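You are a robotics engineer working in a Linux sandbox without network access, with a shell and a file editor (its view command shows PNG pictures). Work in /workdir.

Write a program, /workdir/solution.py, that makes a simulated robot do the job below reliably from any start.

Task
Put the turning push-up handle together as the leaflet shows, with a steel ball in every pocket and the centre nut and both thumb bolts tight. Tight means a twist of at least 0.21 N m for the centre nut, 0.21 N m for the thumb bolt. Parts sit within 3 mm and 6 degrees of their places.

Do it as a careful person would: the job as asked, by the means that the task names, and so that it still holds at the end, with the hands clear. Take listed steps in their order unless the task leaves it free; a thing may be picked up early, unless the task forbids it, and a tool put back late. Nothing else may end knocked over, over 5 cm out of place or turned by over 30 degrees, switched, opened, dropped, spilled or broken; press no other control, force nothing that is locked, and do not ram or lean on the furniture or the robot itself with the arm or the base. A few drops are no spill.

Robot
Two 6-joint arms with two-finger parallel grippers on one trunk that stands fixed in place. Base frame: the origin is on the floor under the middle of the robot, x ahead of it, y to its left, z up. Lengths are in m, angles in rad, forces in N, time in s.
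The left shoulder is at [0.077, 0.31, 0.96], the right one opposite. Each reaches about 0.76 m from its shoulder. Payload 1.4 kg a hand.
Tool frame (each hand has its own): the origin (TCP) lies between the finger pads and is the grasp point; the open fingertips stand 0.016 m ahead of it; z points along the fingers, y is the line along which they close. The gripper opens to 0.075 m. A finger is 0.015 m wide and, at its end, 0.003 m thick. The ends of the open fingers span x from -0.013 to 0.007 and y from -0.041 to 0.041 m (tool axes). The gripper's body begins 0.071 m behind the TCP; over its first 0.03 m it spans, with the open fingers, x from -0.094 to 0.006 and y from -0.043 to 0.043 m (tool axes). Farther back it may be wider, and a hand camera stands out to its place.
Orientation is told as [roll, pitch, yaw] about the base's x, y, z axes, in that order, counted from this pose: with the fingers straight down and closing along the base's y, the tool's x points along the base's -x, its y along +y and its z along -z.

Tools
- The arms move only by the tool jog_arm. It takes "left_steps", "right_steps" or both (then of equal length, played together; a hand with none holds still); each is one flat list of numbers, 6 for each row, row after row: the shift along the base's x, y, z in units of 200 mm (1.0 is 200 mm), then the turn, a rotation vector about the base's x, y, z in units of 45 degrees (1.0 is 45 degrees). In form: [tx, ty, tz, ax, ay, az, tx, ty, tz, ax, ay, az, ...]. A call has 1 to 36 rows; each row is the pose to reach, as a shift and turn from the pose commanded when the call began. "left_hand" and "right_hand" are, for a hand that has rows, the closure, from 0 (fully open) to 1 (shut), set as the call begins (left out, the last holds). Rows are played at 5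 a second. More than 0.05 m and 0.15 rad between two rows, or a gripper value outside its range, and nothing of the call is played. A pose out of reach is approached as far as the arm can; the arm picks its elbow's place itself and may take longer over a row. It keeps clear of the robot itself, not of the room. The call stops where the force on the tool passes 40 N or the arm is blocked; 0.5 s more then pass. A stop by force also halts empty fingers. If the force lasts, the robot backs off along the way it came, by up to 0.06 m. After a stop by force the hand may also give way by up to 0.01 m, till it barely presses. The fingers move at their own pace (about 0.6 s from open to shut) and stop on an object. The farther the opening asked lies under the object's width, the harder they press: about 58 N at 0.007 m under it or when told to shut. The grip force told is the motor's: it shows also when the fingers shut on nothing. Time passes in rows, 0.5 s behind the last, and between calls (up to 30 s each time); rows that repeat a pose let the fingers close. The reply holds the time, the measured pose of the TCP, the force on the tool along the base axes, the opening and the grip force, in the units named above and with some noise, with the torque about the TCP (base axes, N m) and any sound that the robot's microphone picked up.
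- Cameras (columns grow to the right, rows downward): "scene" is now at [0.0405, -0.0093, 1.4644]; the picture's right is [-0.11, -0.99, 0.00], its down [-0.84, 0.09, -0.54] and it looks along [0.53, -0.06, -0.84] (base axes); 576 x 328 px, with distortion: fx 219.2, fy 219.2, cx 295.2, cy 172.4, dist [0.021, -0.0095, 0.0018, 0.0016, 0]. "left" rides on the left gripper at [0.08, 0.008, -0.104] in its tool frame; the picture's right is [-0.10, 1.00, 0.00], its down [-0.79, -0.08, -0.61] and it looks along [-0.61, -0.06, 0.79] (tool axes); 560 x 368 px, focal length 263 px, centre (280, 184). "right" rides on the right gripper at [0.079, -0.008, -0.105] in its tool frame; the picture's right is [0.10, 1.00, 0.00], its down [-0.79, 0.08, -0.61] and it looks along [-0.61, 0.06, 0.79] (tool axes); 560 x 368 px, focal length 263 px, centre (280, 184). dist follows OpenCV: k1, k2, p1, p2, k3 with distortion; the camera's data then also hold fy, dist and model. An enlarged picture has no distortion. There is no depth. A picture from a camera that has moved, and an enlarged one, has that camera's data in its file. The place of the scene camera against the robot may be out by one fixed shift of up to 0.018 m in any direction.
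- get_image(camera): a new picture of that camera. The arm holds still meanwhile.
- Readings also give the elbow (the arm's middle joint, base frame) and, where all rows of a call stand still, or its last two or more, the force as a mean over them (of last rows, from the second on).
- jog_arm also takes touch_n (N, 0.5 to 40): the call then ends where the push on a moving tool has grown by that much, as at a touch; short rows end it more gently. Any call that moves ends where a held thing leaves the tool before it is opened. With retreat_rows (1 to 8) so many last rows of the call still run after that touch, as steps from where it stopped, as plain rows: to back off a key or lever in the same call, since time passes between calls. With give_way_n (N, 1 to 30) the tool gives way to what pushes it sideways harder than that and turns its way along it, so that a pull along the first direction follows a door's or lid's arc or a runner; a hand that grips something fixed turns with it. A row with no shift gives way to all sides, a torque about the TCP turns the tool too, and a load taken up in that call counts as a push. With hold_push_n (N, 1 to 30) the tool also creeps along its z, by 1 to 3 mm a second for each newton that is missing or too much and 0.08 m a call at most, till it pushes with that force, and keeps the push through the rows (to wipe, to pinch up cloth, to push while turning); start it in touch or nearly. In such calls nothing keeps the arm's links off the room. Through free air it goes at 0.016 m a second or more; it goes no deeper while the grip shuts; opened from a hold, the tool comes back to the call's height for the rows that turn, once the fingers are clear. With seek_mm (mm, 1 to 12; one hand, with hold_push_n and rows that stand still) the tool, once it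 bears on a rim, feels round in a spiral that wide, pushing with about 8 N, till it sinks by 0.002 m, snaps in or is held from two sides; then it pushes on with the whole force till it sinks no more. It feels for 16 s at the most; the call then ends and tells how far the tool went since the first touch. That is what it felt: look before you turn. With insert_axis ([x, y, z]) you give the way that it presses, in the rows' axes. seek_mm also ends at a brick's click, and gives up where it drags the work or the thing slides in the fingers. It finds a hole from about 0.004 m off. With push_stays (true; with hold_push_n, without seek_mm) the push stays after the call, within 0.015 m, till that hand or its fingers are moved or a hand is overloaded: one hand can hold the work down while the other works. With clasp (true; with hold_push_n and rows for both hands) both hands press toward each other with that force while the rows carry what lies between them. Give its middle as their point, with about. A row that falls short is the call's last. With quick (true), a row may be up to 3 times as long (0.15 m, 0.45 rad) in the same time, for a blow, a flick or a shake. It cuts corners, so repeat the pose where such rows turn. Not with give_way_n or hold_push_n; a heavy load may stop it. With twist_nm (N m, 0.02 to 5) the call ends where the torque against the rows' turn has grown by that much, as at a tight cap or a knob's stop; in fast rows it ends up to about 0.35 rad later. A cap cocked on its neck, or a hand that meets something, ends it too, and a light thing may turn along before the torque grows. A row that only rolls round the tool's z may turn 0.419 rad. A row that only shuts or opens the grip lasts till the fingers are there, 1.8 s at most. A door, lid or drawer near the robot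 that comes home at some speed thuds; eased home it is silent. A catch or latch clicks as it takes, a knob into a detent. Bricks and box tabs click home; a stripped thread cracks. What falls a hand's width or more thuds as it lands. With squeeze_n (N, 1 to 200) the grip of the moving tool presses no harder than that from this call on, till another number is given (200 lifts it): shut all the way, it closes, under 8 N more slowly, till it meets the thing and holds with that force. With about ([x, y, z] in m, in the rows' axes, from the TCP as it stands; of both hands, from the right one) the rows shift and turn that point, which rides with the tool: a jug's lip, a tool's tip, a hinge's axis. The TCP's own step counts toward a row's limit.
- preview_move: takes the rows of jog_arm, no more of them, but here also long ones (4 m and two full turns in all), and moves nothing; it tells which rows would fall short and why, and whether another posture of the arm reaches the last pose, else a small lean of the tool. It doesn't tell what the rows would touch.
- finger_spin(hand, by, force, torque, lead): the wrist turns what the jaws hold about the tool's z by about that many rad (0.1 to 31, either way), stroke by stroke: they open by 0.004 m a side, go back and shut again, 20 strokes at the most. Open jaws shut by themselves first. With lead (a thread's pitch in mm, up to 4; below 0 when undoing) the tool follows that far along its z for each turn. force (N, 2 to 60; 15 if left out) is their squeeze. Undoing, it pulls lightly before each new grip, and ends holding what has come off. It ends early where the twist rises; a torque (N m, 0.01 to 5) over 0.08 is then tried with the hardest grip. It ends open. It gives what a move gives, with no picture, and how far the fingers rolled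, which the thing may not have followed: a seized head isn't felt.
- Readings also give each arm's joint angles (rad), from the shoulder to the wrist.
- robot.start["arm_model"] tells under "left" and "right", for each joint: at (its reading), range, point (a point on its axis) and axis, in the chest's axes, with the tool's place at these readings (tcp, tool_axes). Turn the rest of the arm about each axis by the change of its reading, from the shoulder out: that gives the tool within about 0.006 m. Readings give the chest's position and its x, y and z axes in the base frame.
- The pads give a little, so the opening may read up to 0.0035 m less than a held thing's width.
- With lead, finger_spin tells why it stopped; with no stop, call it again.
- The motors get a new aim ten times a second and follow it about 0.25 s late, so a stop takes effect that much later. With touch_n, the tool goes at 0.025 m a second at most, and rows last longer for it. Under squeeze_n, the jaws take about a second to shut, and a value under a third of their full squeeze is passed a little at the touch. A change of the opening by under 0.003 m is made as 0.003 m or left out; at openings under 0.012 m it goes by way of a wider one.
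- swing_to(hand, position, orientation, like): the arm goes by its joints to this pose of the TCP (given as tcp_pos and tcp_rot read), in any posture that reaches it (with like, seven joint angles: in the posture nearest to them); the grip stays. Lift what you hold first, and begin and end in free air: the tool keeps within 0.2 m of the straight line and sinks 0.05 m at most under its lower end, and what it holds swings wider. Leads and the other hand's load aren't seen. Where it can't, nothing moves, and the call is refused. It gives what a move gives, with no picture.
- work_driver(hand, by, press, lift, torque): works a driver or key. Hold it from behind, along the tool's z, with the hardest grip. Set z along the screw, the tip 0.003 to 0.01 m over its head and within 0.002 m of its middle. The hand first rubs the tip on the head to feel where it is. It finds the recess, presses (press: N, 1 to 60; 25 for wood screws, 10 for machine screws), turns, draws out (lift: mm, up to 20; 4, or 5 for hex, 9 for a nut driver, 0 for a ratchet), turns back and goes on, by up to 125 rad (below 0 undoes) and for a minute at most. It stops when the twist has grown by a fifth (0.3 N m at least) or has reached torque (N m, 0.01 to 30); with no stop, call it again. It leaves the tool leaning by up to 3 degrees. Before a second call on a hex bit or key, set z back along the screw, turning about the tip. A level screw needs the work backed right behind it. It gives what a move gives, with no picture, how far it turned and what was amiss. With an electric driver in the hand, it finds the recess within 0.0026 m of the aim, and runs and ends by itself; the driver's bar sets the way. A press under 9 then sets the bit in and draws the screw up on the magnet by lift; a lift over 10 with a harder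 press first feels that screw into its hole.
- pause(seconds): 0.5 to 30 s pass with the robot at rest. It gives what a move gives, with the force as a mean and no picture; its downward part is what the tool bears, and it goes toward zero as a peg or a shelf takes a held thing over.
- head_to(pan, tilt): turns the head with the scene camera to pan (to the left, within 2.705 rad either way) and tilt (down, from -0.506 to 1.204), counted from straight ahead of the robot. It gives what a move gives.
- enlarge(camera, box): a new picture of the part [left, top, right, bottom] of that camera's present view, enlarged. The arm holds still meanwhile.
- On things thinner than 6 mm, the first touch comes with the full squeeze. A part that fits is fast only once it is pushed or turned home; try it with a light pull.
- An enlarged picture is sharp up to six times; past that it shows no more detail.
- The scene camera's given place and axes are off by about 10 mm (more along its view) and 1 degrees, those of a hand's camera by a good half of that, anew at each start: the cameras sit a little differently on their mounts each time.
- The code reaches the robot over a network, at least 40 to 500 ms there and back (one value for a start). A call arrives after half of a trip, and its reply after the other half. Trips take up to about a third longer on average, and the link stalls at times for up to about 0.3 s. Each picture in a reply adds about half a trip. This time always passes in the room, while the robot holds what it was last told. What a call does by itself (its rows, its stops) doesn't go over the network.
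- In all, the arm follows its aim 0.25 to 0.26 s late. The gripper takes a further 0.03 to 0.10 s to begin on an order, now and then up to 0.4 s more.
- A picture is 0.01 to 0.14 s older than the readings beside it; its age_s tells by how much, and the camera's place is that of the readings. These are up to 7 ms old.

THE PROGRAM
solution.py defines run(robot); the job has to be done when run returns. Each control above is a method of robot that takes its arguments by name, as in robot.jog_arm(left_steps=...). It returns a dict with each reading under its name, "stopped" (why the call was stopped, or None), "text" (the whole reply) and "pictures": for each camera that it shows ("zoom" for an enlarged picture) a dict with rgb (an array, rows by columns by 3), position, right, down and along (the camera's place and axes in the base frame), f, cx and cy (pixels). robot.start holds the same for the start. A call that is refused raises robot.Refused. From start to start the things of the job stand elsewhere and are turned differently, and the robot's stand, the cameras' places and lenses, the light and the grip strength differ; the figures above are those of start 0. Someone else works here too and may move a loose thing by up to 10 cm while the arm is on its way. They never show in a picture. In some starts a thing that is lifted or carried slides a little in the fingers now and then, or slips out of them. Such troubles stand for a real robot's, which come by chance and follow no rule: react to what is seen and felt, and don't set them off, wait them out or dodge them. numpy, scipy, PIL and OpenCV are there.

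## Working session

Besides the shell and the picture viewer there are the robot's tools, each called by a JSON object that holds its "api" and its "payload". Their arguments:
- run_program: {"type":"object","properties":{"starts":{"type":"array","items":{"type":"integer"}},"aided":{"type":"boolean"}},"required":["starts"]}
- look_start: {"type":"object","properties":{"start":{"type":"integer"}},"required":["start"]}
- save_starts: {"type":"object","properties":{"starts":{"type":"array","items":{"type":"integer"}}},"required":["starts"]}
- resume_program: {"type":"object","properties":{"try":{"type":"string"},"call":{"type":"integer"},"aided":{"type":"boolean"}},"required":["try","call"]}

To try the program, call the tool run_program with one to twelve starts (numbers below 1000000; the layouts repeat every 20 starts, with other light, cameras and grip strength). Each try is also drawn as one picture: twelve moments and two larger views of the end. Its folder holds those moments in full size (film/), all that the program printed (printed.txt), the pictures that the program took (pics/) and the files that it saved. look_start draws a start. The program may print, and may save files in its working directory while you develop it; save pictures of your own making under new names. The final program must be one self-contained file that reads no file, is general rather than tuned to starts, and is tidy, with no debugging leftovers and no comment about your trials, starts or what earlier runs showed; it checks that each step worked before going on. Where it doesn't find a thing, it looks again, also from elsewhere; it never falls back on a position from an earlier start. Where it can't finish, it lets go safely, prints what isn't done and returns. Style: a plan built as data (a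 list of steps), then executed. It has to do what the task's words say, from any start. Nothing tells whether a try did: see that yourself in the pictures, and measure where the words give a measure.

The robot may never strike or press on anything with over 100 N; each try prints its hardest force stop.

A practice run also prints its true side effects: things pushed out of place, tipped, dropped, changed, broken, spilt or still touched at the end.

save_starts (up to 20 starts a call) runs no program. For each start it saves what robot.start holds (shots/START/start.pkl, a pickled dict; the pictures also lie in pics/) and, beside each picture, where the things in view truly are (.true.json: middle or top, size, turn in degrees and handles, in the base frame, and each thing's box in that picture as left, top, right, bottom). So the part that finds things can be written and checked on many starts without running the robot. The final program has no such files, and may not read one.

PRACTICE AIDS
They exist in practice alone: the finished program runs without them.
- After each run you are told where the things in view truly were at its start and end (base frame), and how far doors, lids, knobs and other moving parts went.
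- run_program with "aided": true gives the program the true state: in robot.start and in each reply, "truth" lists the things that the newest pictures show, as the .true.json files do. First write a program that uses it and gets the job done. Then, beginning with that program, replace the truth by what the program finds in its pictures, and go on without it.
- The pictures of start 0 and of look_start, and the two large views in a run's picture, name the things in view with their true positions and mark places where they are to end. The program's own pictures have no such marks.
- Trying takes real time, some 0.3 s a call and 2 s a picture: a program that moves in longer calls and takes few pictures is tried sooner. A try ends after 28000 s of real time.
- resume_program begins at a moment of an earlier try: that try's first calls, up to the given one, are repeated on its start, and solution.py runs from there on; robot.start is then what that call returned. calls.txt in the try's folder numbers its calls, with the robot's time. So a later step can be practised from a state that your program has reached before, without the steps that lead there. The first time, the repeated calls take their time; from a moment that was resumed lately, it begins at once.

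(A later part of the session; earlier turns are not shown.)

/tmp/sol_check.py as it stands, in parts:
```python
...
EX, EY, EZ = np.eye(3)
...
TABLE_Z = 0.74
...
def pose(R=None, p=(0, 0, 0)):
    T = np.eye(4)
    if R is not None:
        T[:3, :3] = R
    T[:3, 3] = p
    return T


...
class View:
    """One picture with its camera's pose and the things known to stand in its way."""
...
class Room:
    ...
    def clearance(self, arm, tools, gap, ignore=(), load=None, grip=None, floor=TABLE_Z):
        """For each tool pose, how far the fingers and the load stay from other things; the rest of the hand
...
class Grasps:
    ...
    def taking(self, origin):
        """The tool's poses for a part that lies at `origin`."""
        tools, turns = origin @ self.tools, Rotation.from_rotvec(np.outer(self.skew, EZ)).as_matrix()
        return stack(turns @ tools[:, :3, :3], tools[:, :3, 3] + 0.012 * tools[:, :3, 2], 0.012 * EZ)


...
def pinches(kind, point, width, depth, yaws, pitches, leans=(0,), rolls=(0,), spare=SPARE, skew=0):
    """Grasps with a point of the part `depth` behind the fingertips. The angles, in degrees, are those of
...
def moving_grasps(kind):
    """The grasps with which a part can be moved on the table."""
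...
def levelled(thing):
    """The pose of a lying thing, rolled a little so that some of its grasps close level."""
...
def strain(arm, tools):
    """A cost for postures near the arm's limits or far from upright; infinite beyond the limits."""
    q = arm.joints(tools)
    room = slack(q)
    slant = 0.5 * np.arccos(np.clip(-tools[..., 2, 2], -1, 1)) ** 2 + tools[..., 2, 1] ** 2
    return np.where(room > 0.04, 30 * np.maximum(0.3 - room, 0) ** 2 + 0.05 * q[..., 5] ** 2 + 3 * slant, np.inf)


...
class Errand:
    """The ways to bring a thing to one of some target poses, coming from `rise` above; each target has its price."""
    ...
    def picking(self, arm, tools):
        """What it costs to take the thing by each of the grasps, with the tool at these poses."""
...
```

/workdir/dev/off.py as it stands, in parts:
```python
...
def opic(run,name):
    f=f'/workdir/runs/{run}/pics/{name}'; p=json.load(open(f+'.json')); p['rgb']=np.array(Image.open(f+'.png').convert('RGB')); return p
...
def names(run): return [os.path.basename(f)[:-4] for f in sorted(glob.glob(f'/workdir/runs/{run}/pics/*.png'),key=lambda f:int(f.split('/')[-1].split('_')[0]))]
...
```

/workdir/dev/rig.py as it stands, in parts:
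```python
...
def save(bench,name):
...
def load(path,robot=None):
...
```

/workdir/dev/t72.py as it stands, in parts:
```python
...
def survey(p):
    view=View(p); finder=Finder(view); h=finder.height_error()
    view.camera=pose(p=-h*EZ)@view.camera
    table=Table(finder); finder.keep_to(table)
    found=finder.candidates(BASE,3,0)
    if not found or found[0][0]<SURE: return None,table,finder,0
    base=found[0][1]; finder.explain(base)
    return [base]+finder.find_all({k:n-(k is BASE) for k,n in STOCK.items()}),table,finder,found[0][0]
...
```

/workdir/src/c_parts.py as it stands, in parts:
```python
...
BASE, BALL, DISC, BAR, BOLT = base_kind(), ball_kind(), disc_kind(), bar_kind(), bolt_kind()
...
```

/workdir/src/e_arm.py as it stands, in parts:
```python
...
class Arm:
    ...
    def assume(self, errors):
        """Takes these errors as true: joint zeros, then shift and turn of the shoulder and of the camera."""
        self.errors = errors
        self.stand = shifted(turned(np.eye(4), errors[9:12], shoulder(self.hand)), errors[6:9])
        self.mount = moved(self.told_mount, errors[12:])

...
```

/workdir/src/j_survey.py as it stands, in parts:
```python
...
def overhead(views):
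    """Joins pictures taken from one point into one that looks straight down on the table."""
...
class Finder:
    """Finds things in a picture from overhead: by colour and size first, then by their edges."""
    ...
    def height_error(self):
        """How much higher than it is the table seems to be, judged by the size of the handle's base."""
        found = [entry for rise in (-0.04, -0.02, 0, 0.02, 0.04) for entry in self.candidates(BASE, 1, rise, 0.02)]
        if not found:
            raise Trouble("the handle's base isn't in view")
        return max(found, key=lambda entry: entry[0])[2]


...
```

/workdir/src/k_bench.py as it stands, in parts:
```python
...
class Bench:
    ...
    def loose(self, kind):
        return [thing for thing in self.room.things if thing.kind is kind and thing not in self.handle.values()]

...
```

{"api": "run_program", "payload": {"starts": [401,403,404,405,406,410,413,414,408,400,409,418]}}

```text
start 401: the program ran to its end; ended at 2637 s after 1464 calls; force stops 0; side effects: none; picture: runs/063_start401/film.png
truly, at the start (base frame, m): handle base middle [0.473, 0.017, 0.767], turned -85.0 degrees; steel ball middle [0.305, 0.221, 0.748], turned -96.0 degrees; steel ball middle [0.416, 0.362, 0.748], turned -96.0 degrees; steel ball middle [0.324, -0.125, 0.748], turned -92.0 degrees; steel ball middle [0.285, 0.082, 0.748], turned -141.0 degrees; steel ball middle [0.469, 0.196, 0.748], turned -98.0 degrees; steel ball middle [0.308, -0.002, 0.748], turned -70.0 degrees; bronze bush middle [0.506, 0.313, 0.753], turned -170.0 degrees; turning disc middle [0.606, -0.437, 0.753], turned 5.0 degrees; grip bar middle [0.651, -0.186, 0.756], turned -104.0 degrees; upright middle [0.515, 0.17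, 0.77], turned -40.0 degrees; upright middle [0.346, 0.136, 0.77], turned 135.0 degrees; centre nut middle [0.369, 0.366, 0.748], turned -40.0 degrees; thumb bolt middle [0.464, -0.237, 0.749], turned -33.0 degrees; thumb bolt middle [0.41, -0.312, 0.749], turned -93.0 degrees; leaflet middle [0.659, 0.158, 0.882], turned -90.0 degrees
truly, at the end (base frame, m): handle base middle [0.463, 0.028, 0.767], turned -96.0 degrees; steel ball middle [0.422, 0.06, 0.76], turned -155.0 degrees; steel ball middle [0.511, 0.048, 0.76], turned 108.0 degrees; steel ball middle [0.456, -0.024, 0.76], turned 150.0 degrees; steel ball middle [0.47, 0.079, 0.76], turned 149.0 degrees; steel ball middle [0.415, 0.008, 0.76], turned 64.0 degrees; steel ball middle [0.504, -0.004, 0.76], turned -89.0 degrees; turning disc middle [0.463, 0.027, 0.781], turned -8.0 degrees; grip bar middle [0.463, 0.027, 0.848], turned 171.0 degrees; upright middle [0.409, 0.035, 0.815], turned -106.0 degrees; upright middle [0.518, 0.019, 0.815], turned 95.0 degrees; centre nut middle [0.463, 0.028, 0.786], turned -16.0 degrees; thumb bolt middle [0.518, 0.019, 0.826], turned 62.0 degrees; thumb bolt middle [0.409, 0.035, 0.826], turned -154.0 degrees; yellow plug middle [0.355, -0.561, 0.747], turned 1.0 degrees; green plug middle [0.427, -0.591, 0.747], turned 1.0 degrees
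The handle is put together.

start 403: the program ran to its end; ended at 2386 s after 1237 calls; force stops 0; side effects: none; picture: runs/063_start403/film.png
truly, at the start (base frame, m): handle base middle [0.368, 0.129, 0.767], turned -90.0 degrees; steel ball middle [0.298, 0.262, 0.756], turned 84.0 degrees; steel ball middle [0.251, 0.435, 0.748], turned 105.0 degrees; steel ball middle [0.4, 0.377, 0.748], turned -120.0 degrees; steel ball middle [0.419, 0.322, 0.748], turned -3.0 degrees; steel ball middle [0.249, 0.176, 0.748], turned 32.0 degrees; steel ball middle [0.312, 0.465, 0.748], turned 2.0 degrees; bronze bush middle [0.21, 0.368, 0.753], turned 129.0 degrees; turning disc middle [0.292, -0.083, 0.753], turned -123.0 degrees; grip bar middle [0.47, -0.075, 0.762], turned -90.0 degrees; upright middle [0.425, 0.447, 0.77], turned 93.0 degrees; upright middle [0.267, 0.538, 0.77], turned -157.0 degrees; centre nut middle [0.375, 0.257, 0.748], turned -149.0 degrees; thumb bolt middle [0.528, -0.227, 0.749], turned 12.0 degrees; thumb bolt middle [0.563, -0.086, 0.749], turned -9.0 degrees; yellow plug middle [0.255, -0.461, 0.747], turned 1.0 degrees
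truly, at the end (base frame, m): handle base middle [0.365, 0.132, 0.767], turned -94.0 degrees; steel ball middle [0.408, 0.101, 0.76], turned -12.0 degrees; steel ball middle [0.37, 0.183, 0.76], turned 48.0 degrees; steel ball middle [0.322, 0.162, 0.76], turned -171.0 degrees; steel ball middle [0.36, 0.08, 0.76], turned -102.0 degrees; steel ball middle [0.318, 0.11, 0.76], turned 31.0 degrees; steel ball middle [0.412, 0.154, 0.76], turned -56.0 degrees; turning disc middle [0.366, 0.131, 0.781], turned -153.0 degrees; grip bar middle [0.367, 0.131, 0.848], turned -152.0 degrees; upright middle [0.415, 0.157, 0.815], turned 12.0 degrees; upright middle [0.317, 0.105, 0.815], turned -165.0 degrees; centre nut middle [0.365, 0.132, 0.786], turned -170.0 degrees; thumb bolt middle [0.317, 0.106, 0.826], turned -64.0 degrees; thumb bolt middle [0.415, 0.156, 0.826], turned -118.0 degrees; yellow plug middle [0.255, -0.461, 0.747], turned 1.0 degrees; green plug middle [0.327, -0.491, 0.747], turned 1.0 degrees
put the bush on the stud: the bush isn't where it was seen
The handle is put together.

start 404: the program ran to its end; ended at 2724 s after 1285 calls; force stops 0; side effects: none; picture: runs/063_start404/film.png
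truly, at the start (base frame, m): handle base middle [0.458, 0.072, 0.767], turned -89.0 degrees; steel ball middle [0.3, 0.223, 0.748], turned 115.0 degrees; steel ball middle [0.4, 0.445, 0.748], turned 85.0 degrees; steel ball middle [0.535, 0.186, 0.748], turned -158.0 degrees; steel ball middle [0.383, 0.478, 0.748], turned -5.0 degrees; steel ball middle [0.368, 0.405, 0.748], turned 80.0 degrees; bronze bush middle [0.331, 0.032, 0.753], turned 89.0 degrees; turning disc middle [0.379, -0.15, 0.753], turned -167.0 degrees; grip bar middle [0.625, -0.036, 0.756], turned 179.0 degrees; upright middle [0.521, 0.382, 0.77], turned 96.0 degrees; upright middle [0.309, 0.152, 0.77], turned 103.0 degrees; centre nut middle [0.419, 0.376, 0.748], turned -76.0 degrees; thumb bolt middle [0.509, -0.111, 0.749], turned -68.0 degrees; thumb bolt middle [0.499, -0.229, 0.749], turned -146.0 degrees; yellow plug middle [0.355, -0.511, 0.747], turned 1.0 degrees; green plug middle [0.427, -0.541, 0.747], turned 1.0 degrees
truly, at the end (base frame, m): handle base middle [0.458, 0.072, 0.767], turned -92.0 degrees; steel ball middle [0.461, 0.123, 0.76], turned 103.0 degrees; steel ball middle [0.505, 0.095, 0.76], turned 99.0 degrees; steel ball middle [0.455, 0.02, 0.76], turned 9.0 degrees; steel ball middle [0.411, 0.048, 0.76], turned 24.0 degrees; bronze bush middle [0.458, 0.072, 0.765], turned 57.0 degrees; turning disc middle [0.458, 0.071, 0.781], turned 158.0 degrees; grip bar middle [0.458, 0.071, 0.848], turned -22.0 degrees; upright middle [0.407, 0.092, 0.815], turned -19.0 degrees; upright middle [0.509, 0.05, 0.815], turned 1.0 degrees; centre nut middle [0.458, 0.072, 0.786], turned -135.0 degrees; thumb bolt middle [0.407, 0.091, 0.826], turned -140.0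 degrees; thumb bolt middle [0.509, 0.051, 0.826], turned -111.0 degrees; yellow plug middle [0.355, -0.511, 0.747], turned 1.0 degrees; green plug middle [0.427, -0.541, 0.747], turned 1.0 degrees; blue plug middle [0.463, -0.661, 0.747], turned 1.0 degrees
put the disc on the bush: the handle's base isn't where it was
The handle is put together.

start 405: the program ran to its end; ended at 2649 s after 1334 calls; force stops 0; side effects: none; picture: runs/063_start405/film.png
truly, at the start (base frame, m): handle base middle [0.48, 0.125, 0.767], turned -90.0 degrees; steel ball middle [0.305, 0.092, 0.748], turned -60.0 degrees; steel ball middle [0.35, 0.124, 0.748], turned -32.0 degrees; steel ball middle [0.483, 0.254, 0.748], turned -52.0 degrees; steel ball middle [0.506, 0.364, 0.748], turned -176.0 degrees; steel ball middle [0.407, 0.017, 0.748], turned -102.0 degrees; steel ball middle [0.517, 0.491, 0.748], turned -18.0 degrees; bronze bush middle [0.353, 0.204, 0.753], turned 7.0 degrees; turning disc middle [0.395, -0.13, 0.753], turned -95.0 degrees; grip bar middle [0.57, -0.075, 0.762], turned -90.0 degrees; upright middle [0.385, 0.46, 0.77], turned 99.0 degrees; upright middle [0.309, 0.204, 0.77], turned 19.0 degrees; centre nut middle [0.464, 0.424, 0.748], turned 142.0 degrees; thumb bolt middle [0.673, -0.004, 0.749], turned -11.0 degrees; thumb bolt middle [0.657, -0.108, 0.749], turned 9.0 degrees
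truly, at the end (base frame, m): handle base middle [0.487, 0.098, 0.767], turned -94.0 degrees; steel ball middle [0.534, 0.12, 0.76], turned 24.0 degrees; steel ball middle [0.491, 0.15, 0.76], turned -17.0 degrees; steel ball middle [0.485, 0.045, 0.76], turned 175.0 degrees; steel ball middle [0.44, 0.074, 0.76], turned -88.0 degrees; steel ball middle [0.529, 0.068, 0.76], turned 107.0 degrees; bronze bush middle [0.487, 0.098, 0.765], turned 44.0 degrees; turning disc middle [0.487, 0.099, 0.781], turned 6.0 degrees; grip bar middle [0.487, 0.1, 0.848], turned -174.0 degrees; upright middle [0.432, 0.094, 0.816], turned 14.0 degrees; upright middle [0.542, 0.104, 0.815], turned 118.0 degrees; centre nut middle [0.487, 0.098, 0.786], turned 112.0 degrees; thumb bolt middle [0.542, 0.105, 0.826], turned 27.0 degrees; thumb bolt middle [0.432, 0.094, 0.826], turned 41.0 degrees; yellow plug middle [0.355, -0.461, 0.747], turned 1.0 degrees; green plug middle [0.427, -0.491, 0.747], turned 1.0 degrees
calibrate the arms: the base was moved meanwhile
The handle is put together.

start 406: the program ran to its end; ended at 1653 s after 914 calls; force stops 0; side effects: none; picture: runs/063_start406/film.png
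truly, at the start (base frame, m): handle base middle [0.495, -0.081, 0.767], turned -95.0 degrees; steel ball middle [0.35, -0.048, 0.748], turned -103.0 degrees; steel ball middle [0.555, 0.044, 0.748], turned -72.0 degrees; steel ball middle [0.422, -0.235, 0.748], turned -154.0 degrees; steel ball middle [0.509, 0.217, 0.748], turned -172.0 degrees; steel ball middle [0.468, -0.195, 0.748], turned 164.0 degrees; steel ball middle [0.555, 0.097, 0.748], turned 20.0 degrees; bronze bush middle [0.356, 0.08, 0.753], turned 154.0 degrees; turning disc middle [0.424, -0.45, 0.753], turned 61.0 degrees; grip bar middle [0.69, -0.385, 0.756], turned 31.0 degrees; upright middle [0.508, 0.068, 0.77], turned -164.0 degrees; upright middle [0.43, 0.302, 0.77], turned -71.0 degrees; centre nut middle [0.563, 0.182, 0.748], turned -37.0 degrees; thumb bolt middle [0.69, -0.505, 0.749], turned 1.0 degrees; thumb bolt middle [0.529, -0.252, 0.749], turned -53.0 degrees; pencil middle [0.42, 0.65, 0.964], turned -100.0 degrees
truly, at the end (base frame, m): handle base middle [0.486, -0.077, 0.767], turned -101.0 degrees; steel ball middle [0.475, -0.128, 0.76], turned 31.0 degrees; steel ball middle [0.436, -0.093, 0.76], turned -16.0 degrees; steel ball middle [0.525, -0.111, 0.76], turned 29.0 degrees; bronze bush middle [0.486, -0.078, 0.765], turned -127.0 degrees; turning disc middle [0.486, -0.077, 0.781], turned 28.0 degrees; grip bar middle [0.485, -0.079, 0.848], turned 28.0 degrees; upright middle [0.534, -0.052, 0.815], turned 179.0 degrees; upright middle [0.437, -0.104, 0.815], turned -110.0 degrees; centre nut middle [0.486, -0.077, 0.786], turned -68.0 degrees; thumb bolt middle [0.755, -0.503, 0.749], turned -27.0 degrees; thumb bolt middle [0.534, -0.051, 0.83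], turned 124.0 degrees; pencil middle [0.42, 0.65, 0.964], turned -100.0 degrees; yellow plug middle [0.405, -0.661, 0.747], turned 1.0 degrees
put a ball into pocket 5: the ball isn't where it was seen
put the bush on the stud: the bush isn't where it was seen
put the second bolt in: the right arm didn't get through a move (stopped in row 5 (right hand): the held thing left the tool; the commanded pose is now the measured one)
put the second bolt in: the bolt can't be taken so as to fit it
put the second bolt in: the bolt can't be taken so as to fit it
put the second bolt in: the bolt can't be taken so as to fit it
put the second bolt in: the bolt can't be taken so as to fit it
put the second bolt in: the bolt can't be taken so as to fit it
put the second bolt in: the bolt can't be taken so as to fit it
Not done: put the second bolt in; shift the bar clear of the first bolt's head; run the first bolt down; shift the bar clear of the second bolt's head; run the second bolt down; tighten the first bolt; tighten the second bolt; take the hands away

start 410: the program ran to its end; ended at 3503 s after 1893 calls; force stops 0; side effects: none; picture: runs/063_start410/film.png
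truly, at the start (base frame, m): handle base middle [0.48, -0.025, 0.767], turned -90.0 degrees; steel ball middle [0.29, 0.172, 0.748], turned 173.0 degrees; steel ball middle [0.336, 0.04, 0.748], turned 17.0 degrees; steel ball middle [0.391, 0.312, 0.748], turned 170.0 degrees; steel ball middle [0.477, 0.204, 0.748], turned -116.0 degrees; steel ball middle [0.346, 0.172, 0.756], turned -14.0 degrees; steel ball middle [0.305, -0.012, 0.748], turned 50.0 degrees; bronze bush middle [0.494, 0.101, 0.753], turned -49.0 degrees; turning disc middle [0.377, -0.262, 0.753], turned 4.0 degrees; grip bar middle [0.653, -0.262, 0.756], turned 82.0 degrees; upright middle [0.344, 0.285, 0.77], turned -175.0 degrees; upright middle [0.48, 0.252, 0.77], turned 96.0 degrees; centre nut middle [0.332, -0.107, 0.748], turned 3.0 degrees; thumb bolt middle [0.607, -0.155, 0.749], turned 20.0 degrees; thumb bolt middle [0.552, -0.341, 0.749], turned -86.0 degrees; leaflet middle [0.654, 0.115, 0.882], turned -90.0 degrees
truly, at the end (base frame, m): handle base middle [0.476, -0.024, 0.767], turned -96.0 degrees; steel ball middle [0.435, 0.007, 0.76], turned -139.0 degrees; steel ball middle [0.483, 0.027, 0.76], turned 117.0 degrees; steel ball middle [0.469, -0.076, 0.76], turned 100.0 degrees; steel ball middle [0.517, -0.056, 0.76], turned -46.0 degrees; steel ball middle [0.524, -0.005, 0.76], turned 21.0 degrees; bronze bush middle [0.475, -0.024, 0.765], turned -71.0 degrees; turning disc middle [0.475, -0.024, 0.781], turned 9.0 degrees; grip bar middle [0.474, -0.024, 0.848], turned -171.0 degrees; upright middle [0.419, -0.033, 0.815], turned -129.0 degrees; upright middle [0.528, -0.015, 0.815], turned 43.0 degrees; centre nut middle [0.476, -0.024, 0.786], turned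 -153.0 degrees; thumb bolt middle [0.42, -0.033, 0.826], turned 134.0 degrees; thumb bolt middle [0.529, -0.016, 0.826], turned -137.0 degrees; yellow plug middle [0.355, -0.611, 0.747], turned 1.0 degrees; green plug middle [0.427, -0.641, 0.747], turned 1.0 degrees
put the bar on the uprights: the bar doesn't go onto the uprights
The handle is put together.

start 413: the program ran to its end; ended at 1961 s after 927 calls; force stops 0; side effects: none; picture: runs/063_start413/film.png
truly, at the start (base frame, m): handle base middle [0.474, 0.041, 0.767], turned 19.0 degrees; steel ball middle [0.468, 0.314, 0.748], turned -121.0 degrees; steel ball middle [0.46, 0.371, 0.748], turned 77.0 degrees; steel ball middle [0.506, 0.236, 0.748], turned -15.0 degrees; steel ball middle [0.569, 0.17, 0.748], turned 68.0 degrees; steel ball middle [0.562, 0.219, 0.748], turned -160.0 degrees; steel ball middle [0.333, -0.016, 0.748], turned -69.0 degrees; bronze bush middle [0.54, 0.33, 0.753], turned 102.0 degrees; turning disc middle [0.472, -0.199, 0.753], turned -104.0 degrees; grip bar middle [0.686, -0.277, 0.756], turned -115.0 degrees; upright middle [0.381, 0.362, 0.77], turned -134.0 degrees; upright middle [0.548, 0.286, 0.77], turned -138.0 degrees; centre nut middle [0.454, 0.443, 0.748], turned -41.0 degrees; thumb bolt middle [0.649, -0.14, 0.756], turned -67.0 degrees; thumb bolt middle [0.437, -0.357, 0.749], turned -113.0 degrees; yellow plug middle [0.405, -0.561, 0.747], turned 1.0 degrees
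truly, at the end (base frame, m): handle base middle [0.523, 0.041, 0.767], turned 17.0 degrees; steel ball middle [0.472, 0.026, 0.76], turned 109.0 degrees; steel ball middle [0.536, 0.091, 0.76], turned 146.0 degrees; steel ball middle [0.56, 0.005, 0.76], turned -49.0 degrees; steel ball middle [0.573, 0.055, 0.76], turned 53.0 degrees; steel ball middle [0.51, -0.009, 0.76], turned -178.0 degrees; steel ball middle [0.485, 0.077, 0.76], turned -129.0 degrees; turning disc middle [0.522, 0.041, 0.781], turned -16.0 degrees; grip bar middle [0.522, 0.041, 0.848], turned -16.0 degrees; upright middle [0.469, 0.057, 0.815], turned 167.0 degrees; upright middle [0.575, 0.026, 0.815], turned -161.0 degrees; centre nut middle [0.523, 0.041, 0.786], turned -119.0 degrees; thumb bolt middle [0.666, -0.128, 0.749], turned 29.0 degrees; thumb bolt middle [0.469, 0.056, 0.83], turned -17.0 degrees; yellow plug middle [0.405, -0.561, 0.747], turned 1.0 degrees; green plug middle [0.477, -0.591, 0.747], turned 1.0 degrees
calibrate the arms: the base was moved meanwhile
put the second bolt in: the fingers missed the bolt
put the second bolt in: the handle's bar isn't in view
put the second bolt in: the handle's bar isn't in view
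put the second bolt in: the handle's bar isn't in view
put the second bolt in: the handle's bar isn't in view
put the second bolt in: the handle's bar isn't in view
put the second bolt in: the handle's bar isn't in view
Not done: put the second bolt in; shift the bar clear of the first bolt's head; run the first bolt down; shift the bar clear of the second bolt's head; run the second bolt down; tighten the first bolt; tighten the second bolt; take the hands away

start 414: the program ran to its end; ended at 3198 s after 1457 calls; force stops 0; side effects: none; picture: runs/063_start414/film.png
truly, at the start (base frame, m): handle base middle [0.442, 0.117, 0.767], turned -100.0 degrees; steel ball middle [0.304, 0.242, 0.748], turned -46.0 degrees; steel ball middle [0.304, 0.106, 0.748], turned 41.0 degrees; steel ball middle [0.361, 0.397, 0.748], turned 6.0 degrees; steel ball middle [0.325, 0.447, 0.748], turned 136.0 degrees; steel ball middle [0.425, 0.534, 0.748], turned -6.0 degrees; steel ball middle [0.355, 0.236, 0.748], turned -48.0 degrees; bronze bush middle [0.417, 0.42, 0.753], turned 64.0 degrees; turning disc middle [0.436, -0.086, 0.753], turned 3.0 degrees; grip bar middle [0.63, -0.032, 0.757], turned -18.0 degrees; upright middle [0.314, 0.192, 0.77], turned -120.0 degrees; centre nut middle [0.494, 0.278, 0.748], turned -42.0 degrees; thumb bolt middle [0.595, -0.166, 0.756], turned -56.0 degrees; thumb bolt middle [0.499, -0.28, 0.749], turned 146.0 degrees; yellow plug middle [0.355, -0.461, 0.747], turned 1.0 degrees; green plug middle [0.427, -0.491, 0.747], turned 1.0 degrees
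truly, at the end (base frame, m): handle base middle [0.442, 0.12, 0.767], turned -103.0 degrees; steel ball middle [0.429, 0.07, 0.76], turned -90.0 degrees; steel ball middle [0.404, 0.157, 0.76], turned 45.0 degrees; steel ball middle [0.392, 0.106, 0.76], turned -59.0 degrees; steel ball middle [0.455, 0.171, 0.76], turned 90.0 degrees; steel ball middle [0.48, 0.084, 0.76], turned 25.0 degrees; steel ball middle [0.492, 0.134, 0.76], turned -22.0 degrees; bronze bush middle [0.442, 0.121, 0.765], turned 6.0 degrees; turning disc middle [0.443, 0.12, 0.781], turned 15.0 degrees; grip bar middle [0.443, 0.121, 0.848], turned 14.0 degrees; upright middle [0.496, 0.135, 0.815], turned -143.0 degrees; upright middle [0.389, 0.107, 0.815], turned 157.0 degrees; centre nut middle [0.442, 0.12, 0.786], turned -101.0 degrees; thumb bolt middle [0.39, 0.106, 0.826], turned 69.0 degrees; thumb bolt middle [0.496, 0.134, 0.826], turned 67.0 degrees; yellow plug middle [0.355, -0.461, 0.747], turned 1.0 degrees
put the bush on the stud: the bush isn't where it was seen
The handle is put together.

start 408: the program ran to its end; ended at 2620 s after 1366 calls; force stops 0; side effects: none; picture: runs/063_start408/film.png
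truly, at the start (base frame, m): handle base middle [0.53, 0.125, 0.767], turned -90.0 degrees; steel ball middle [0.571, 0.405, 0.748], turned -169.0 degrees; steel ball middle [0.42, 0.083, 0.748], turned -82.0 degrees; steel ball middle [0.385, 0.246, 0.748], turned 41.0 degrees; steel ball middle [0.477, 0.542, 0.748], turned -57.0 degrees; steel ball middle [0.55, 0.284, 0.748], turned -178.0 degrees; bronze bush middle [0.394, 0.164, 0.753], turned 142.0 degrees; turning disc middle [0.408, -0.085, 0.753], turned -76.0 degrees; grip bar middle [0.691, -0.225, 0.756], turned -125.0 degrees; upright middle [0.362, 0.441, 0.77], turned 114.0 degrees; upright middle [0.445, 0.418, 0.77], turned 177.0 degrees; centre nut middle [0.464, 0.474, 0.748], turned 172.0 degrees; thumb bolt middle [0.529, -0.165, 0.749], turned 139.0 degrees; thumb bolt middle [0.712, -0.019, 0.749], turned -126.0 degrees; yellow plug middle [0.405, -0.461, 0.747], turned 1.0 degrees; green plug middle [0.477, -0.491, 0.747], turned 1.0 degrees
truly, at the end (base frame, m): handle base middle [0.524, 0.143, 0.767], turned -105.0 degrees; steel ball middle [0.51, 0.092, 0.76], turned 128.0 degrees; steel ball middle [0.574, 0.156, 0.76], turned 37.0 degrees; steel ball middle [0.56, 0.106, 0.76], turned -24.0 degrees; steel ball middle [0.473, 0.13, 0.76], turned -98.0 degrees; steel ball middle [0.488, 0.18, 0.76], turned -151.0 degrees; bronze bush middle [0.524, 0.143, 0.765], turned 30.0 degrees; turning disc middle [0.524, 0.144, 0.781], turned -26.0 degrees; grip bar middle [0.525, 0.145, 0.848], turned -27.0 degrees; upright middle [0.475, 0.169, 0.816], turned -49.0 degrees; upright middle [0.573, 0.12, 0.815], turned 86.0 degrees; centre nut middle [0.524, 0.143, 0.786], turned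 -24.0 degrees; thumb bolt middle [0.574, 0.12, 0.826], turned -2.0 degrees; thumb bolt middle [0.475, 0.168, 0.826], turned -168.0 degrees; yellow plug middle [0.405, -0.461, 0.747], turned 1.0 degrees; green plug middle [0.477, -0.491, 0.747], turned 1.0 degrees
put a ball into pocket 6: the ball can't be taken so as to fit it
The handle is put together.

start 400: the program ran to its end; ended at 3312 s after 1795 calls; force stops 0; side effects: none; picture: runs/063_start400/film.png
truly, at the start (base frame, m): handle base middle [0.496, -0.056, 0.767], turned -178.0 degrees; steel ball middle [0.523, 0.119, 0.748], turned -114.0 degrees; steel ball middle [0.511, 0.298, 0.748], turned -3.0 degrees; steel ball middle [0.358, 0.175, 0.748], turned 97.0 degrees; steel ball middle [0.592, 0.349, 0.748], turned -9.0 degrees; steel ball middle [0.573, 0.126, 0.748], turned -56.0 degrees; steel ball middle [0.381, -0.101, 0.748], turned -12.0 degrees; bronze bush middle [0.564, 0.273, 0.753], turned -140.0 degrees; turning disc middle [0.393, -0.304, 0.753], turned -101.0 degrees; upright middle [0.359, 0.226, 0.77], turned -38.0 degrees; upright middle [0.372, 0.315, 0.77], turned -49.0 degrees; centre nut middle [0.546, 0.215, 0.748], turned 9.0 degrees; thumb bolt middle [0.535, -0.245, 0.749], turned -174.0 degrees; thumb bolt middle [0.703, -0.183, 0.749], turned 167.0 degrees; pencil middle [0.42, 0.7, 0.964], turned -100.0 degrees; top accessory chest drawer middle [0.465, 0.82, 0.863], slid to 0.0 (shut 0.0, open 0.375)
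truly, at the end (base frame, m): handle base middle [0.495, -0.055, 0.767], turned 178.0 degrees; steel ball middle [0.518, -0.102, 0.76], turned -130.0 degrees; steel ball middle [0.443, -0.051, 0.76], turned -164.0 degrees; steel ball middle [0.472, -0.008, 0.76], turned -44.0 degrees; steel ball middle [0.466, -0.098, 0.76], turned -95.0 degrees; bronze bush middle [0.495, -0.055, 0.765], turned 165.0 degrees; turning disc middle [0.495, -0.055, 0.781], turned -170.0 degrees; grip bar middle [0.495, -0.055, 0.848], turned -171.0 degrees; upright middle [0.549, -0.047, 0.815], turned -74.0 degrees; upright middle [0.441, -0.065, 0.815], turned 121.0 degrees; centre nut middle [0.495, -0.055, 0.786], turned -65.0 degrees; thumb bolt middle [0.441, -0.065, 0.826], turned 75.0 degrees; thumb bolt middle [0.549, -0.046, 0.826], turned 148.0 degrees; pencil middle [0.42, 0.7, 0.964], turned -100.0 degrees; yellow plug middle [0.405, -0.611, 0.747], turned 1.0 degrees; green plug middle [0.477, -0.641, 0.747], turned 1.0 degrees
truly, parts that move: top accessory chest drawer slides from 0 (shut) to 375 (open) mm: 0 at the start, 0 to 0 on the way, 0 at the end
put the bar on the uprights: the bar doesn't go onto the uprights
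The handle is put together.

start 409: the program ran to its end; ended at 2608 s after 1325 calls; force stops 0; side effects: none; picture: runs/063_start409/film.png
truly, at the start (base frame, m): handle base middle [0.478, -0.099, 0.767], turned -91.0 degrees; steel ball middle [0.47, 0.297, 0.748], turned -81.0 degrees; steel ball middle [0.35, -0.087, 0.748], turned -66.0 degrees; steel ball middle [0.297, -0.065, 0.748], turned 166.0 degrees; steel ball middle [0.487, 0.136, 0.748], turned 86.0 degrees; steel ball middle [0.393, 0.027, 0.748], turned -136.0 degrees; steel ball middle [0.513, 0.246, 0.748], turned 63.0 degrees; bronze bush middle [0.387, 0.222, 0.753], turned -146.0 degrees; turning disc middle [0.409, -0.32, 0.753], turned 20.0 degrees; grip bar middle [0.57, -0.275, 0.762], turned -90.0 degrees; upright middle [0.473, 0.216, 0.77], turned 80.0 degrees; upright middle [0.306, 0.213, 0.77], turned 104.0 degrees; centre nut middle [0.49, 0.08, 0.748], turned 134.0 degrees; thumb bolt middle [0.665, -0.224, 0.749], turned 164.0 degrees; thumb bolt middle [0.662, -0.422, 0.749], turned -56.0 degrees; leaflet middle [0.654, 0.065, 0.882], turned -90.0 degrees
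truly, at the end (base frame, m): handle base middle [0.473, -0.097, 0.767], turned -95.0 degrees; steel ball middle [0.426, -0.118, 0.76], turned -158.0 degrees; steel ball middle [0.479, -0.045, 0.76], turned -178.0 degrees; steel ball middle [0.521, -0.076, 0.76], turned 25.0 degrees; steel ball middle [0.468, -0.149, 0.76], turned -39.0 degrees; steel ball middle [0.432, -0.066, 0.76], turned -105.0 degrees; bronze bush middle [0.474, -0.097, 0.765], turned 179.0 degrees; turning disc middle [0.474, -0.097, 0.781], turned -12.0 degrees; grip bar middle [0.475, -0.098, 0.848], turned -12.0 degrees; upright middle [0.42, -0.086, 0.815], turned 25.0 degrees; upright middle [0.528, -0.109, 0.815], turned 33.0 degrees; centre nut middle [0.473, -0.097, 0.786], turned 118.0 degrees; thumb bolt middle [0.42, -0.086, 0.826], turned 121.0 degrees; thumb bolt middle [0.528, -0.109, 0.826], turned 82.0 degrees; yellow plug middle [0.355, -0.661, 0.747], turned 1.0 degrees; top accessory chest drawer middle [0.415, 0.77, 0.863], slid to 0.0 (shut 0.0, open 0.375)
truly, parts that move: top accessory chest drawer slides from 0 (shut) to 375 (open) mm: 0 at the start, 0 to 0 on the way, 0 at the end
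put the bar on the uprights: the right arm didn't get through a move (stopped in row 4 (right hand): the held thing left the tool; the commanded pose is now the measured one)
The handle is put together.

start 418: the program ran to its end; ended at 2760 s after 1439 calls; force stops 0; side effects: none; picture: runs/063_start418/film.png
truly, at the start (base frame, m): handle base middle [0.519, 0.073, 0.767], turned -91.0 degrees; steel ball middle [0.558, 0.495, 0.748], turned 78.0 degrees; steel ball middle [0.426, 0.42, 0.748], turned -99.0 degrees; steel ball middle [0.472, 0.311, 0.756], turned 117.0 degrees; bronze bush middle [0.531, 0.262, 0.753], turned -94.0 degrees; turning disc middle [0.433, -0.127, 0.753], turned 78.0 degrees; grip bar middle [0.644, -0.286, 0.756], turned 84.0 degrees; upright middle [0.577, 0.344, 0.77], turned 153.0 degrees; upright middle [0.515, 0.403, 0.77], turned 95.0 degrees; centre nut middle [0.416, 0.364, 0.748], turned 143.0 degrees; thumb bolt middle [0.718, -0.175, 0.749], turned -102.0 degrees; thumb bolt middle [0.662, -0.102, 0.751], turned 120.0 degrees; pencil middle [0.42, 0.8, 0.964], turned -100.0 degrees; yellow plug middle [0.405, -0.511, 0.747], turned 1.0 degrees; green plug middle [0.477, -0.541, 0.747], turned 1.0 degrees; top accessory chest drawer middle [0.465, 0.92, 0.863], slid to 0.0 (shut 0.0, open 0.375)
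truly, at the end (base frame, m): handle base middle [0.513, 0.076, 0.767], turned -99.0 degrees; steel ball middle [0.503, 0.025, 0.76], turned 10.0 degrees; steel ball middle [0.522, 0.127, 0.76], turned 109.0 degrees; steel ball middle [0.552, 0.042, 0.76], turned 7.0 degrees; bronze bush middle [0.513, 0.076, 0.765], turned -137.0 degrees; turning disc middle [0.513, 0.077, 0.781], turned 140.0 degrees; grip bar middle [0.512, 0.076, 0.848], turned 140.0 degrees; upright middle [0.555, 0.041, 0.815], turned 83.0 degrees; upright middle [0.47, 0.112, 0.815], turned 28.0 degrees; centre nut middle [0.513, 0.076, 0.786], turned 60.0 degrees; thumb bolt middle [0.471, 0.113, 0.826], turned 62.0 degrees; thumb bolt middle [0.555, 0.041, 0.826], turned 74.0 degrees; yellow plug middle [0.405, -0.511, 0.747], turned 1.0 degrees; green plug middle [0.477, -0.541, 0.747], turned 1.0 degrees; pencil middle [0.42, 0.8, 0.964], turned -100.0 degrees
truly, parts that move: top accessory chest drawer slides from 0 (shut) to 375 (open) mm: 0 at the start, 0 to 0 on the way, 0 at the end
put a ball into pocket 4: the fingers missed the ball
The handle is put together.
```

```bash
cd /workdir; ls runs/063_start413 runs/063_start406; python - <<'E'
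exec(open('/workdir/dev/off.py').read())
for run in ('063_start413','063_start406'):
    N=names(run); print(run,[x for x in N if x.endswith('scene')])
def nth_map(run,k):
    N=names(run); n=[i for i,x in enumerate(N) if x.endswith('scene') and not x.startswith('000')][k]
    return overhead([View(opic(run,x)) for x in N[n+1:n+14]])
a,b=nth_map('063_start413',-1),nth_map('063_start406',-1)
Image.fromarray(np.vstack([a.rgb[:700,400:1800],b.rgb[:700,400:1800]])).resize((1120,1120)).save('/workdir/pics/m.png')
E
```

```text
runs/063_start406:
calls.txt
film
film.png
pics
printed.txt
solution.py

runs/063_start413:
calls.txt
film
film.png
pics
printed.txt
solution.py
063_start413 ['000_scene', '005_scene', '082_scene', '098_scene', '164_scene', '347_scene', '899_scene', '914_scene', '929_scene', '944_scene', '959_scene', '974_scene']
063_start406 ['000_scene', '005_scene', '074_scene', '219_scene', '336_scene', '361_scene', '883_scene', '898_scene', '913_scene', '928_scene', '943_scene', '958_scene']
```

View /workdir/pics/m.png

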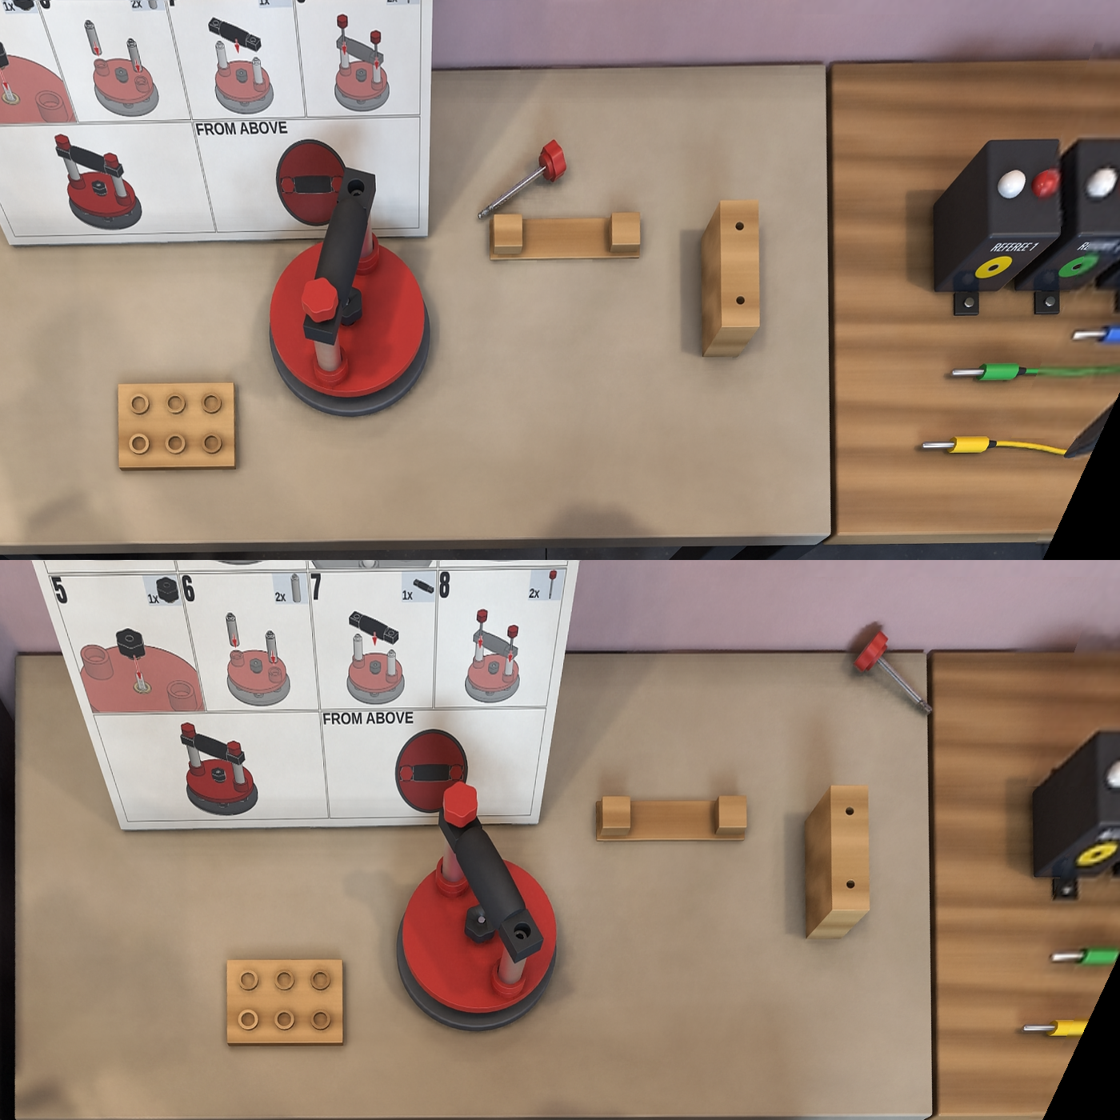

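```bash
cd /workdir && tail -n +812 runs/063_start406/calls.txt | head -14 | tr '\n' ';'; cat > dev/t79.py <<'E'
import sys
exec(open('/workdir/dev/off.py').read())
def nth_map(run,k):
    N=names(run); n=[i for i,x in enumerate(N) if x.endswith('scene') and not x.startswith('000')][k]
    return overhead([View(opic(run,x)) for x in N[n+1:n+14]])
def fake(run,like,k=-1,step=19):
    """a bench from an aided run on the same layout, surveyed on this run's picture"""
    b=load(f'/workdir/runs/{like}/step{step}.pkl'); b.blanks=[]; b.room.mishaps=[]
    b.head_error=pose(p=-Finder(nth_map(run,0)).height_error()*EZ)
    for a in b.arms: a.assume(np.zeros(18))
    b.park=lambda *a:None
    globals()['head_picture']=lambda r:nth_map(run,k)
    globals()['surveyed']=lambda *a:None
    return b
if __name__=='__main__':
    for run,like in (('063_start406','060_start306'),('063_start413','060_start313')):
        b=fake(run,like)
        try: b.survey()
        except Trouble as e: print(run,e); continue
        print(run,'bar',b.handle['bar'].middle,b.handle['bar'].axis,'table',b.table.pose[:2,3],b.table.half)
        for t in b.room.things:
            if t not in b.handle.values(): print('  ',t.kind.name,t.middle,t.pose[:3,3],t.axis)
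        for th in b.loose(BOLT):
            e=Errand(b.room,th,moving_grasps(BOLT),None,0); tools=e.grasps.taking(levelled(th))
            for arm in b.arms:
                c=e.picking(arm,tools); s=strain(arm,tools); print('  ',arm.hand,'best',c.min().round(2),'reachable',np.isfinite(s).sum(),'of',len(s))
E
python dev/t79.py; sed -n 1,200p src/c_parts.py | grep -nE "BOLT|BLOCK|REST" | head -20
```

```text
812 1565.3 s jog_arm;813 1567.3 s jog_arm;814 1567.4 s enlarge;815 1569.7 s jog_arm;816 1571.9 s jog_arm;817 1573.3 s jog_arm;818 1575.7 s jog_arm;819 1577.5 s jog_arm;820 1579.8 s jog_arm;821 1580.8 s jog_arm;822 1582.3 s jog_arm;823 1584.3 s jog_arm;824 1589.0 s jog_arm;825 1590.1 s head_to;063_start406 bar [ 0.474 -0.078  0.848] [0.878 0.479 0.   ] table [ 0.538 -0.074] [0.24  0.466 0.   ]
   tray [0.421 0.116 0.744] [0.421 0.116 0.74 ] [-0.001 -0.     1.   ]
   rest [ 0.607 -0.273  0.747] [ 0.607 -0.273  0.74 ] [-0.  0.  1.]
   block [ 0.548 -0.429  0.762] [ 0.548 -0.429  0.74 ] [ 0. -0.  1.]
   bolt [ 0.742 -0.5    0.749] [ 0.713 -0.535  0.743] [0.635 0.762 0.129]
   left best inf reachable 0 of 29088
   right best inf reachable 1831 of 29088
063_start413 the handle's bar isn't in view
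9:BOLT_SHANK, BOLT_LENGTH = 0.0753, 0.091
76:    shape = Shape().star(0.01392, 0.0008, 0.0794, BOLT_LENGTH).tube(0, 0.0104, BOLT_SHANK, 0.0794)
77:    shape.tube(0, 0.0028, 0.002, BOLT_SHANK, rims=False).circle(0, 0, 0.0004, 0.0015, -1)
78:    solids = [cylinder(0.003, 0, BOLT_SHANK), cylinder(0.0145, 0.079, BOLT_LENGTH), cylinder(0.0103, 0.075, 0.08)]
79:    return Kind("bolt", shape, solids, BOLT_LENGTH / 2, 0.049, 6, 0.45)
92:BASE, BALL, DISC, BAR, BOLT = base_kind(), ball_kind(), disc_kind(), bar_kind(), bolt_kind()
100:REST = fixture_kind("rest", [((-0.075, -0.02, 0), (0.075, 0.02, 0.003)),
103:BLOCK = fixture_kind("block", [((-0.06, -0.018, 0), (0.06, 0.018, 0.045))])
104:BLOCK.shape.circle(0.035, 0, 0.045, 0.0037, 1, 0).circle(-0.035, 0, 0.045, 0.0037, 1, 0)
```

```bash
cd /workdir && cat > dev/t80.py <<'E'
exec(open('/workdir/dev/t79.py').read().split("if __name__")[0])
b=fake('063_start406','060_start306'); b.survey(); th=b.loose(BOLT)[0]; arm=b.arms[1]
round_about, pitches = range(0, 360, 10), np.arange(-62.5, 63, 2.5)
steep, flat = ([side * (90 + slant) for slant in pitches if (abs(slant) < 30) == upright for side in (1, -1)] for upright in (True, False))
def ev(g,label):
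    e=Errand(b.room,th,g,None,0); tools=g.taking(levelled(th)); c=e.picking(arm,tools); s=strain(arm,tools)
    ok=np.isfinite(s)&(tools[:,2,2]<-.3)&(abs(tools[:,2,1])<.6); out=''
    if ok.any():
        T=tools[ok]; keep=b.room.things,b.room.furniture; parts={}
        for nm,(x,y) in dict(floor=([],[]),wall=([],keep[1][:1]),boxes=([],keep[1][2:3]),things=([t for t in keep[0] if t is not th],[])).items():
            b.room.things,b.room.furniture=x,y; parts[nm]=b.room.clearance(arm,T,g.opening[0],floor=TABLE_Z-.001 if nm=='floor' else 0)
        b.room.things,b.room.furniture=keep; k=np.argmax(np.min(list(parts.values()),0)); out={n:mm(v[k]) for n,v in parts.items()},round(np.degrees(np.arccos(-T[k,2,2])))
    print(label,'best',c.min().round(2),'reach',ok.sum(),out)
for z in (.048,.034,.022):
    for skew in (0,20,35,45,55,-20,-35,-45,-55):
        g=pinches(BOLT,(0,0,z),.006,.001,round_about,flat,spare=.026 if skew else .014,skew=skew)
        if np.isfinite(strain(arm,g.taking(levelled(th)))).any(): ev(g,f'{z} {skew}')
E
python dev/t80.py | cut -c1-150
```

```text
0.048 0 best inf reach 0 
0.048 20 best inf reach 0 
0.048 35 best inf reach 0 
0.048 45 best inf reach 0 
0.048 55 best inf reach 0 
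0.048 -20 best inf reach 17 ({'floor': -3.6, 'wall': 25.8, 'boxes': 26.1, 'things': 17.9}, 51)
0.048 -35 best inf reach 27 ({'floor': -1.4, 'wall': 28.6, 'boxes': 47.7, 'things': 13.2}, 53)
0.048 -45 best inf reach 34 ({'floor': -1.0, 'wall': 30.9, 'boxes': 50.7, 'things': 5.7}, 56)
0.048 -55 best inf reach 38 ({'floor': -1.0, 'wall': 30.0, 'boxes': 63.8, 'things': 4.4}, 56)
0.034 0 best inf reach 0 
0.034 20 best inf reach 0 
0.034 35 best inf reach 0 
0.034 45 best inf reach 0 
0.034 55 best inf reach 0 
0.034 -20 best inf reach 19 ({'floor': -3.4, 'wall': 34.1, 'boxes': -1.6, 'things': 8.1}, 58)
0.034 -35 best inf reach 29 ({'floor': -3.2, 'wall': 37.5, 'boxes': 37.0, 'things': 11.8}, 53)
0.034 -45 best inf reach 38 ({'floor': -0.4, 'wall': 39.7, 'boxes': 40.8, 'things': 14.3}, 53)
0.034 -55 best inf reach 44 ({'floor': -0.4, 'wall': 38.7, 'boxes': 53.5, 'things': 12.0}, 53)
0.022 0 best inf reach 0 
0.022 20 best inf reach 0 
0.022 35 best inf reach 0 
0.022 45 best inf reach 0 
0.022 55 best inf reach 0 
0.022 -20 best inf reach 20 ({'floor': -4.9, 'wall': 41.6, 'boxes': -5.6, 'things': 17.0}, 55)
0.022 -35 best inf reach 33 ({'floor': -3.0, 'wall': 44.4, 'boxes': 15.9, 'things': 13.2}, 56)
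0.022 -45 best inf reach 40 ({'floor': -1.9, 'wall': 47.3, 'boxes': 31.7, 'things': 13.6}, 53)
0.022 -55 best 7.22 reach 48 ({'floor': 1.3, 'wall': 46.6, 'boxes': 29.9, 'things': 18.5}, 52)
```

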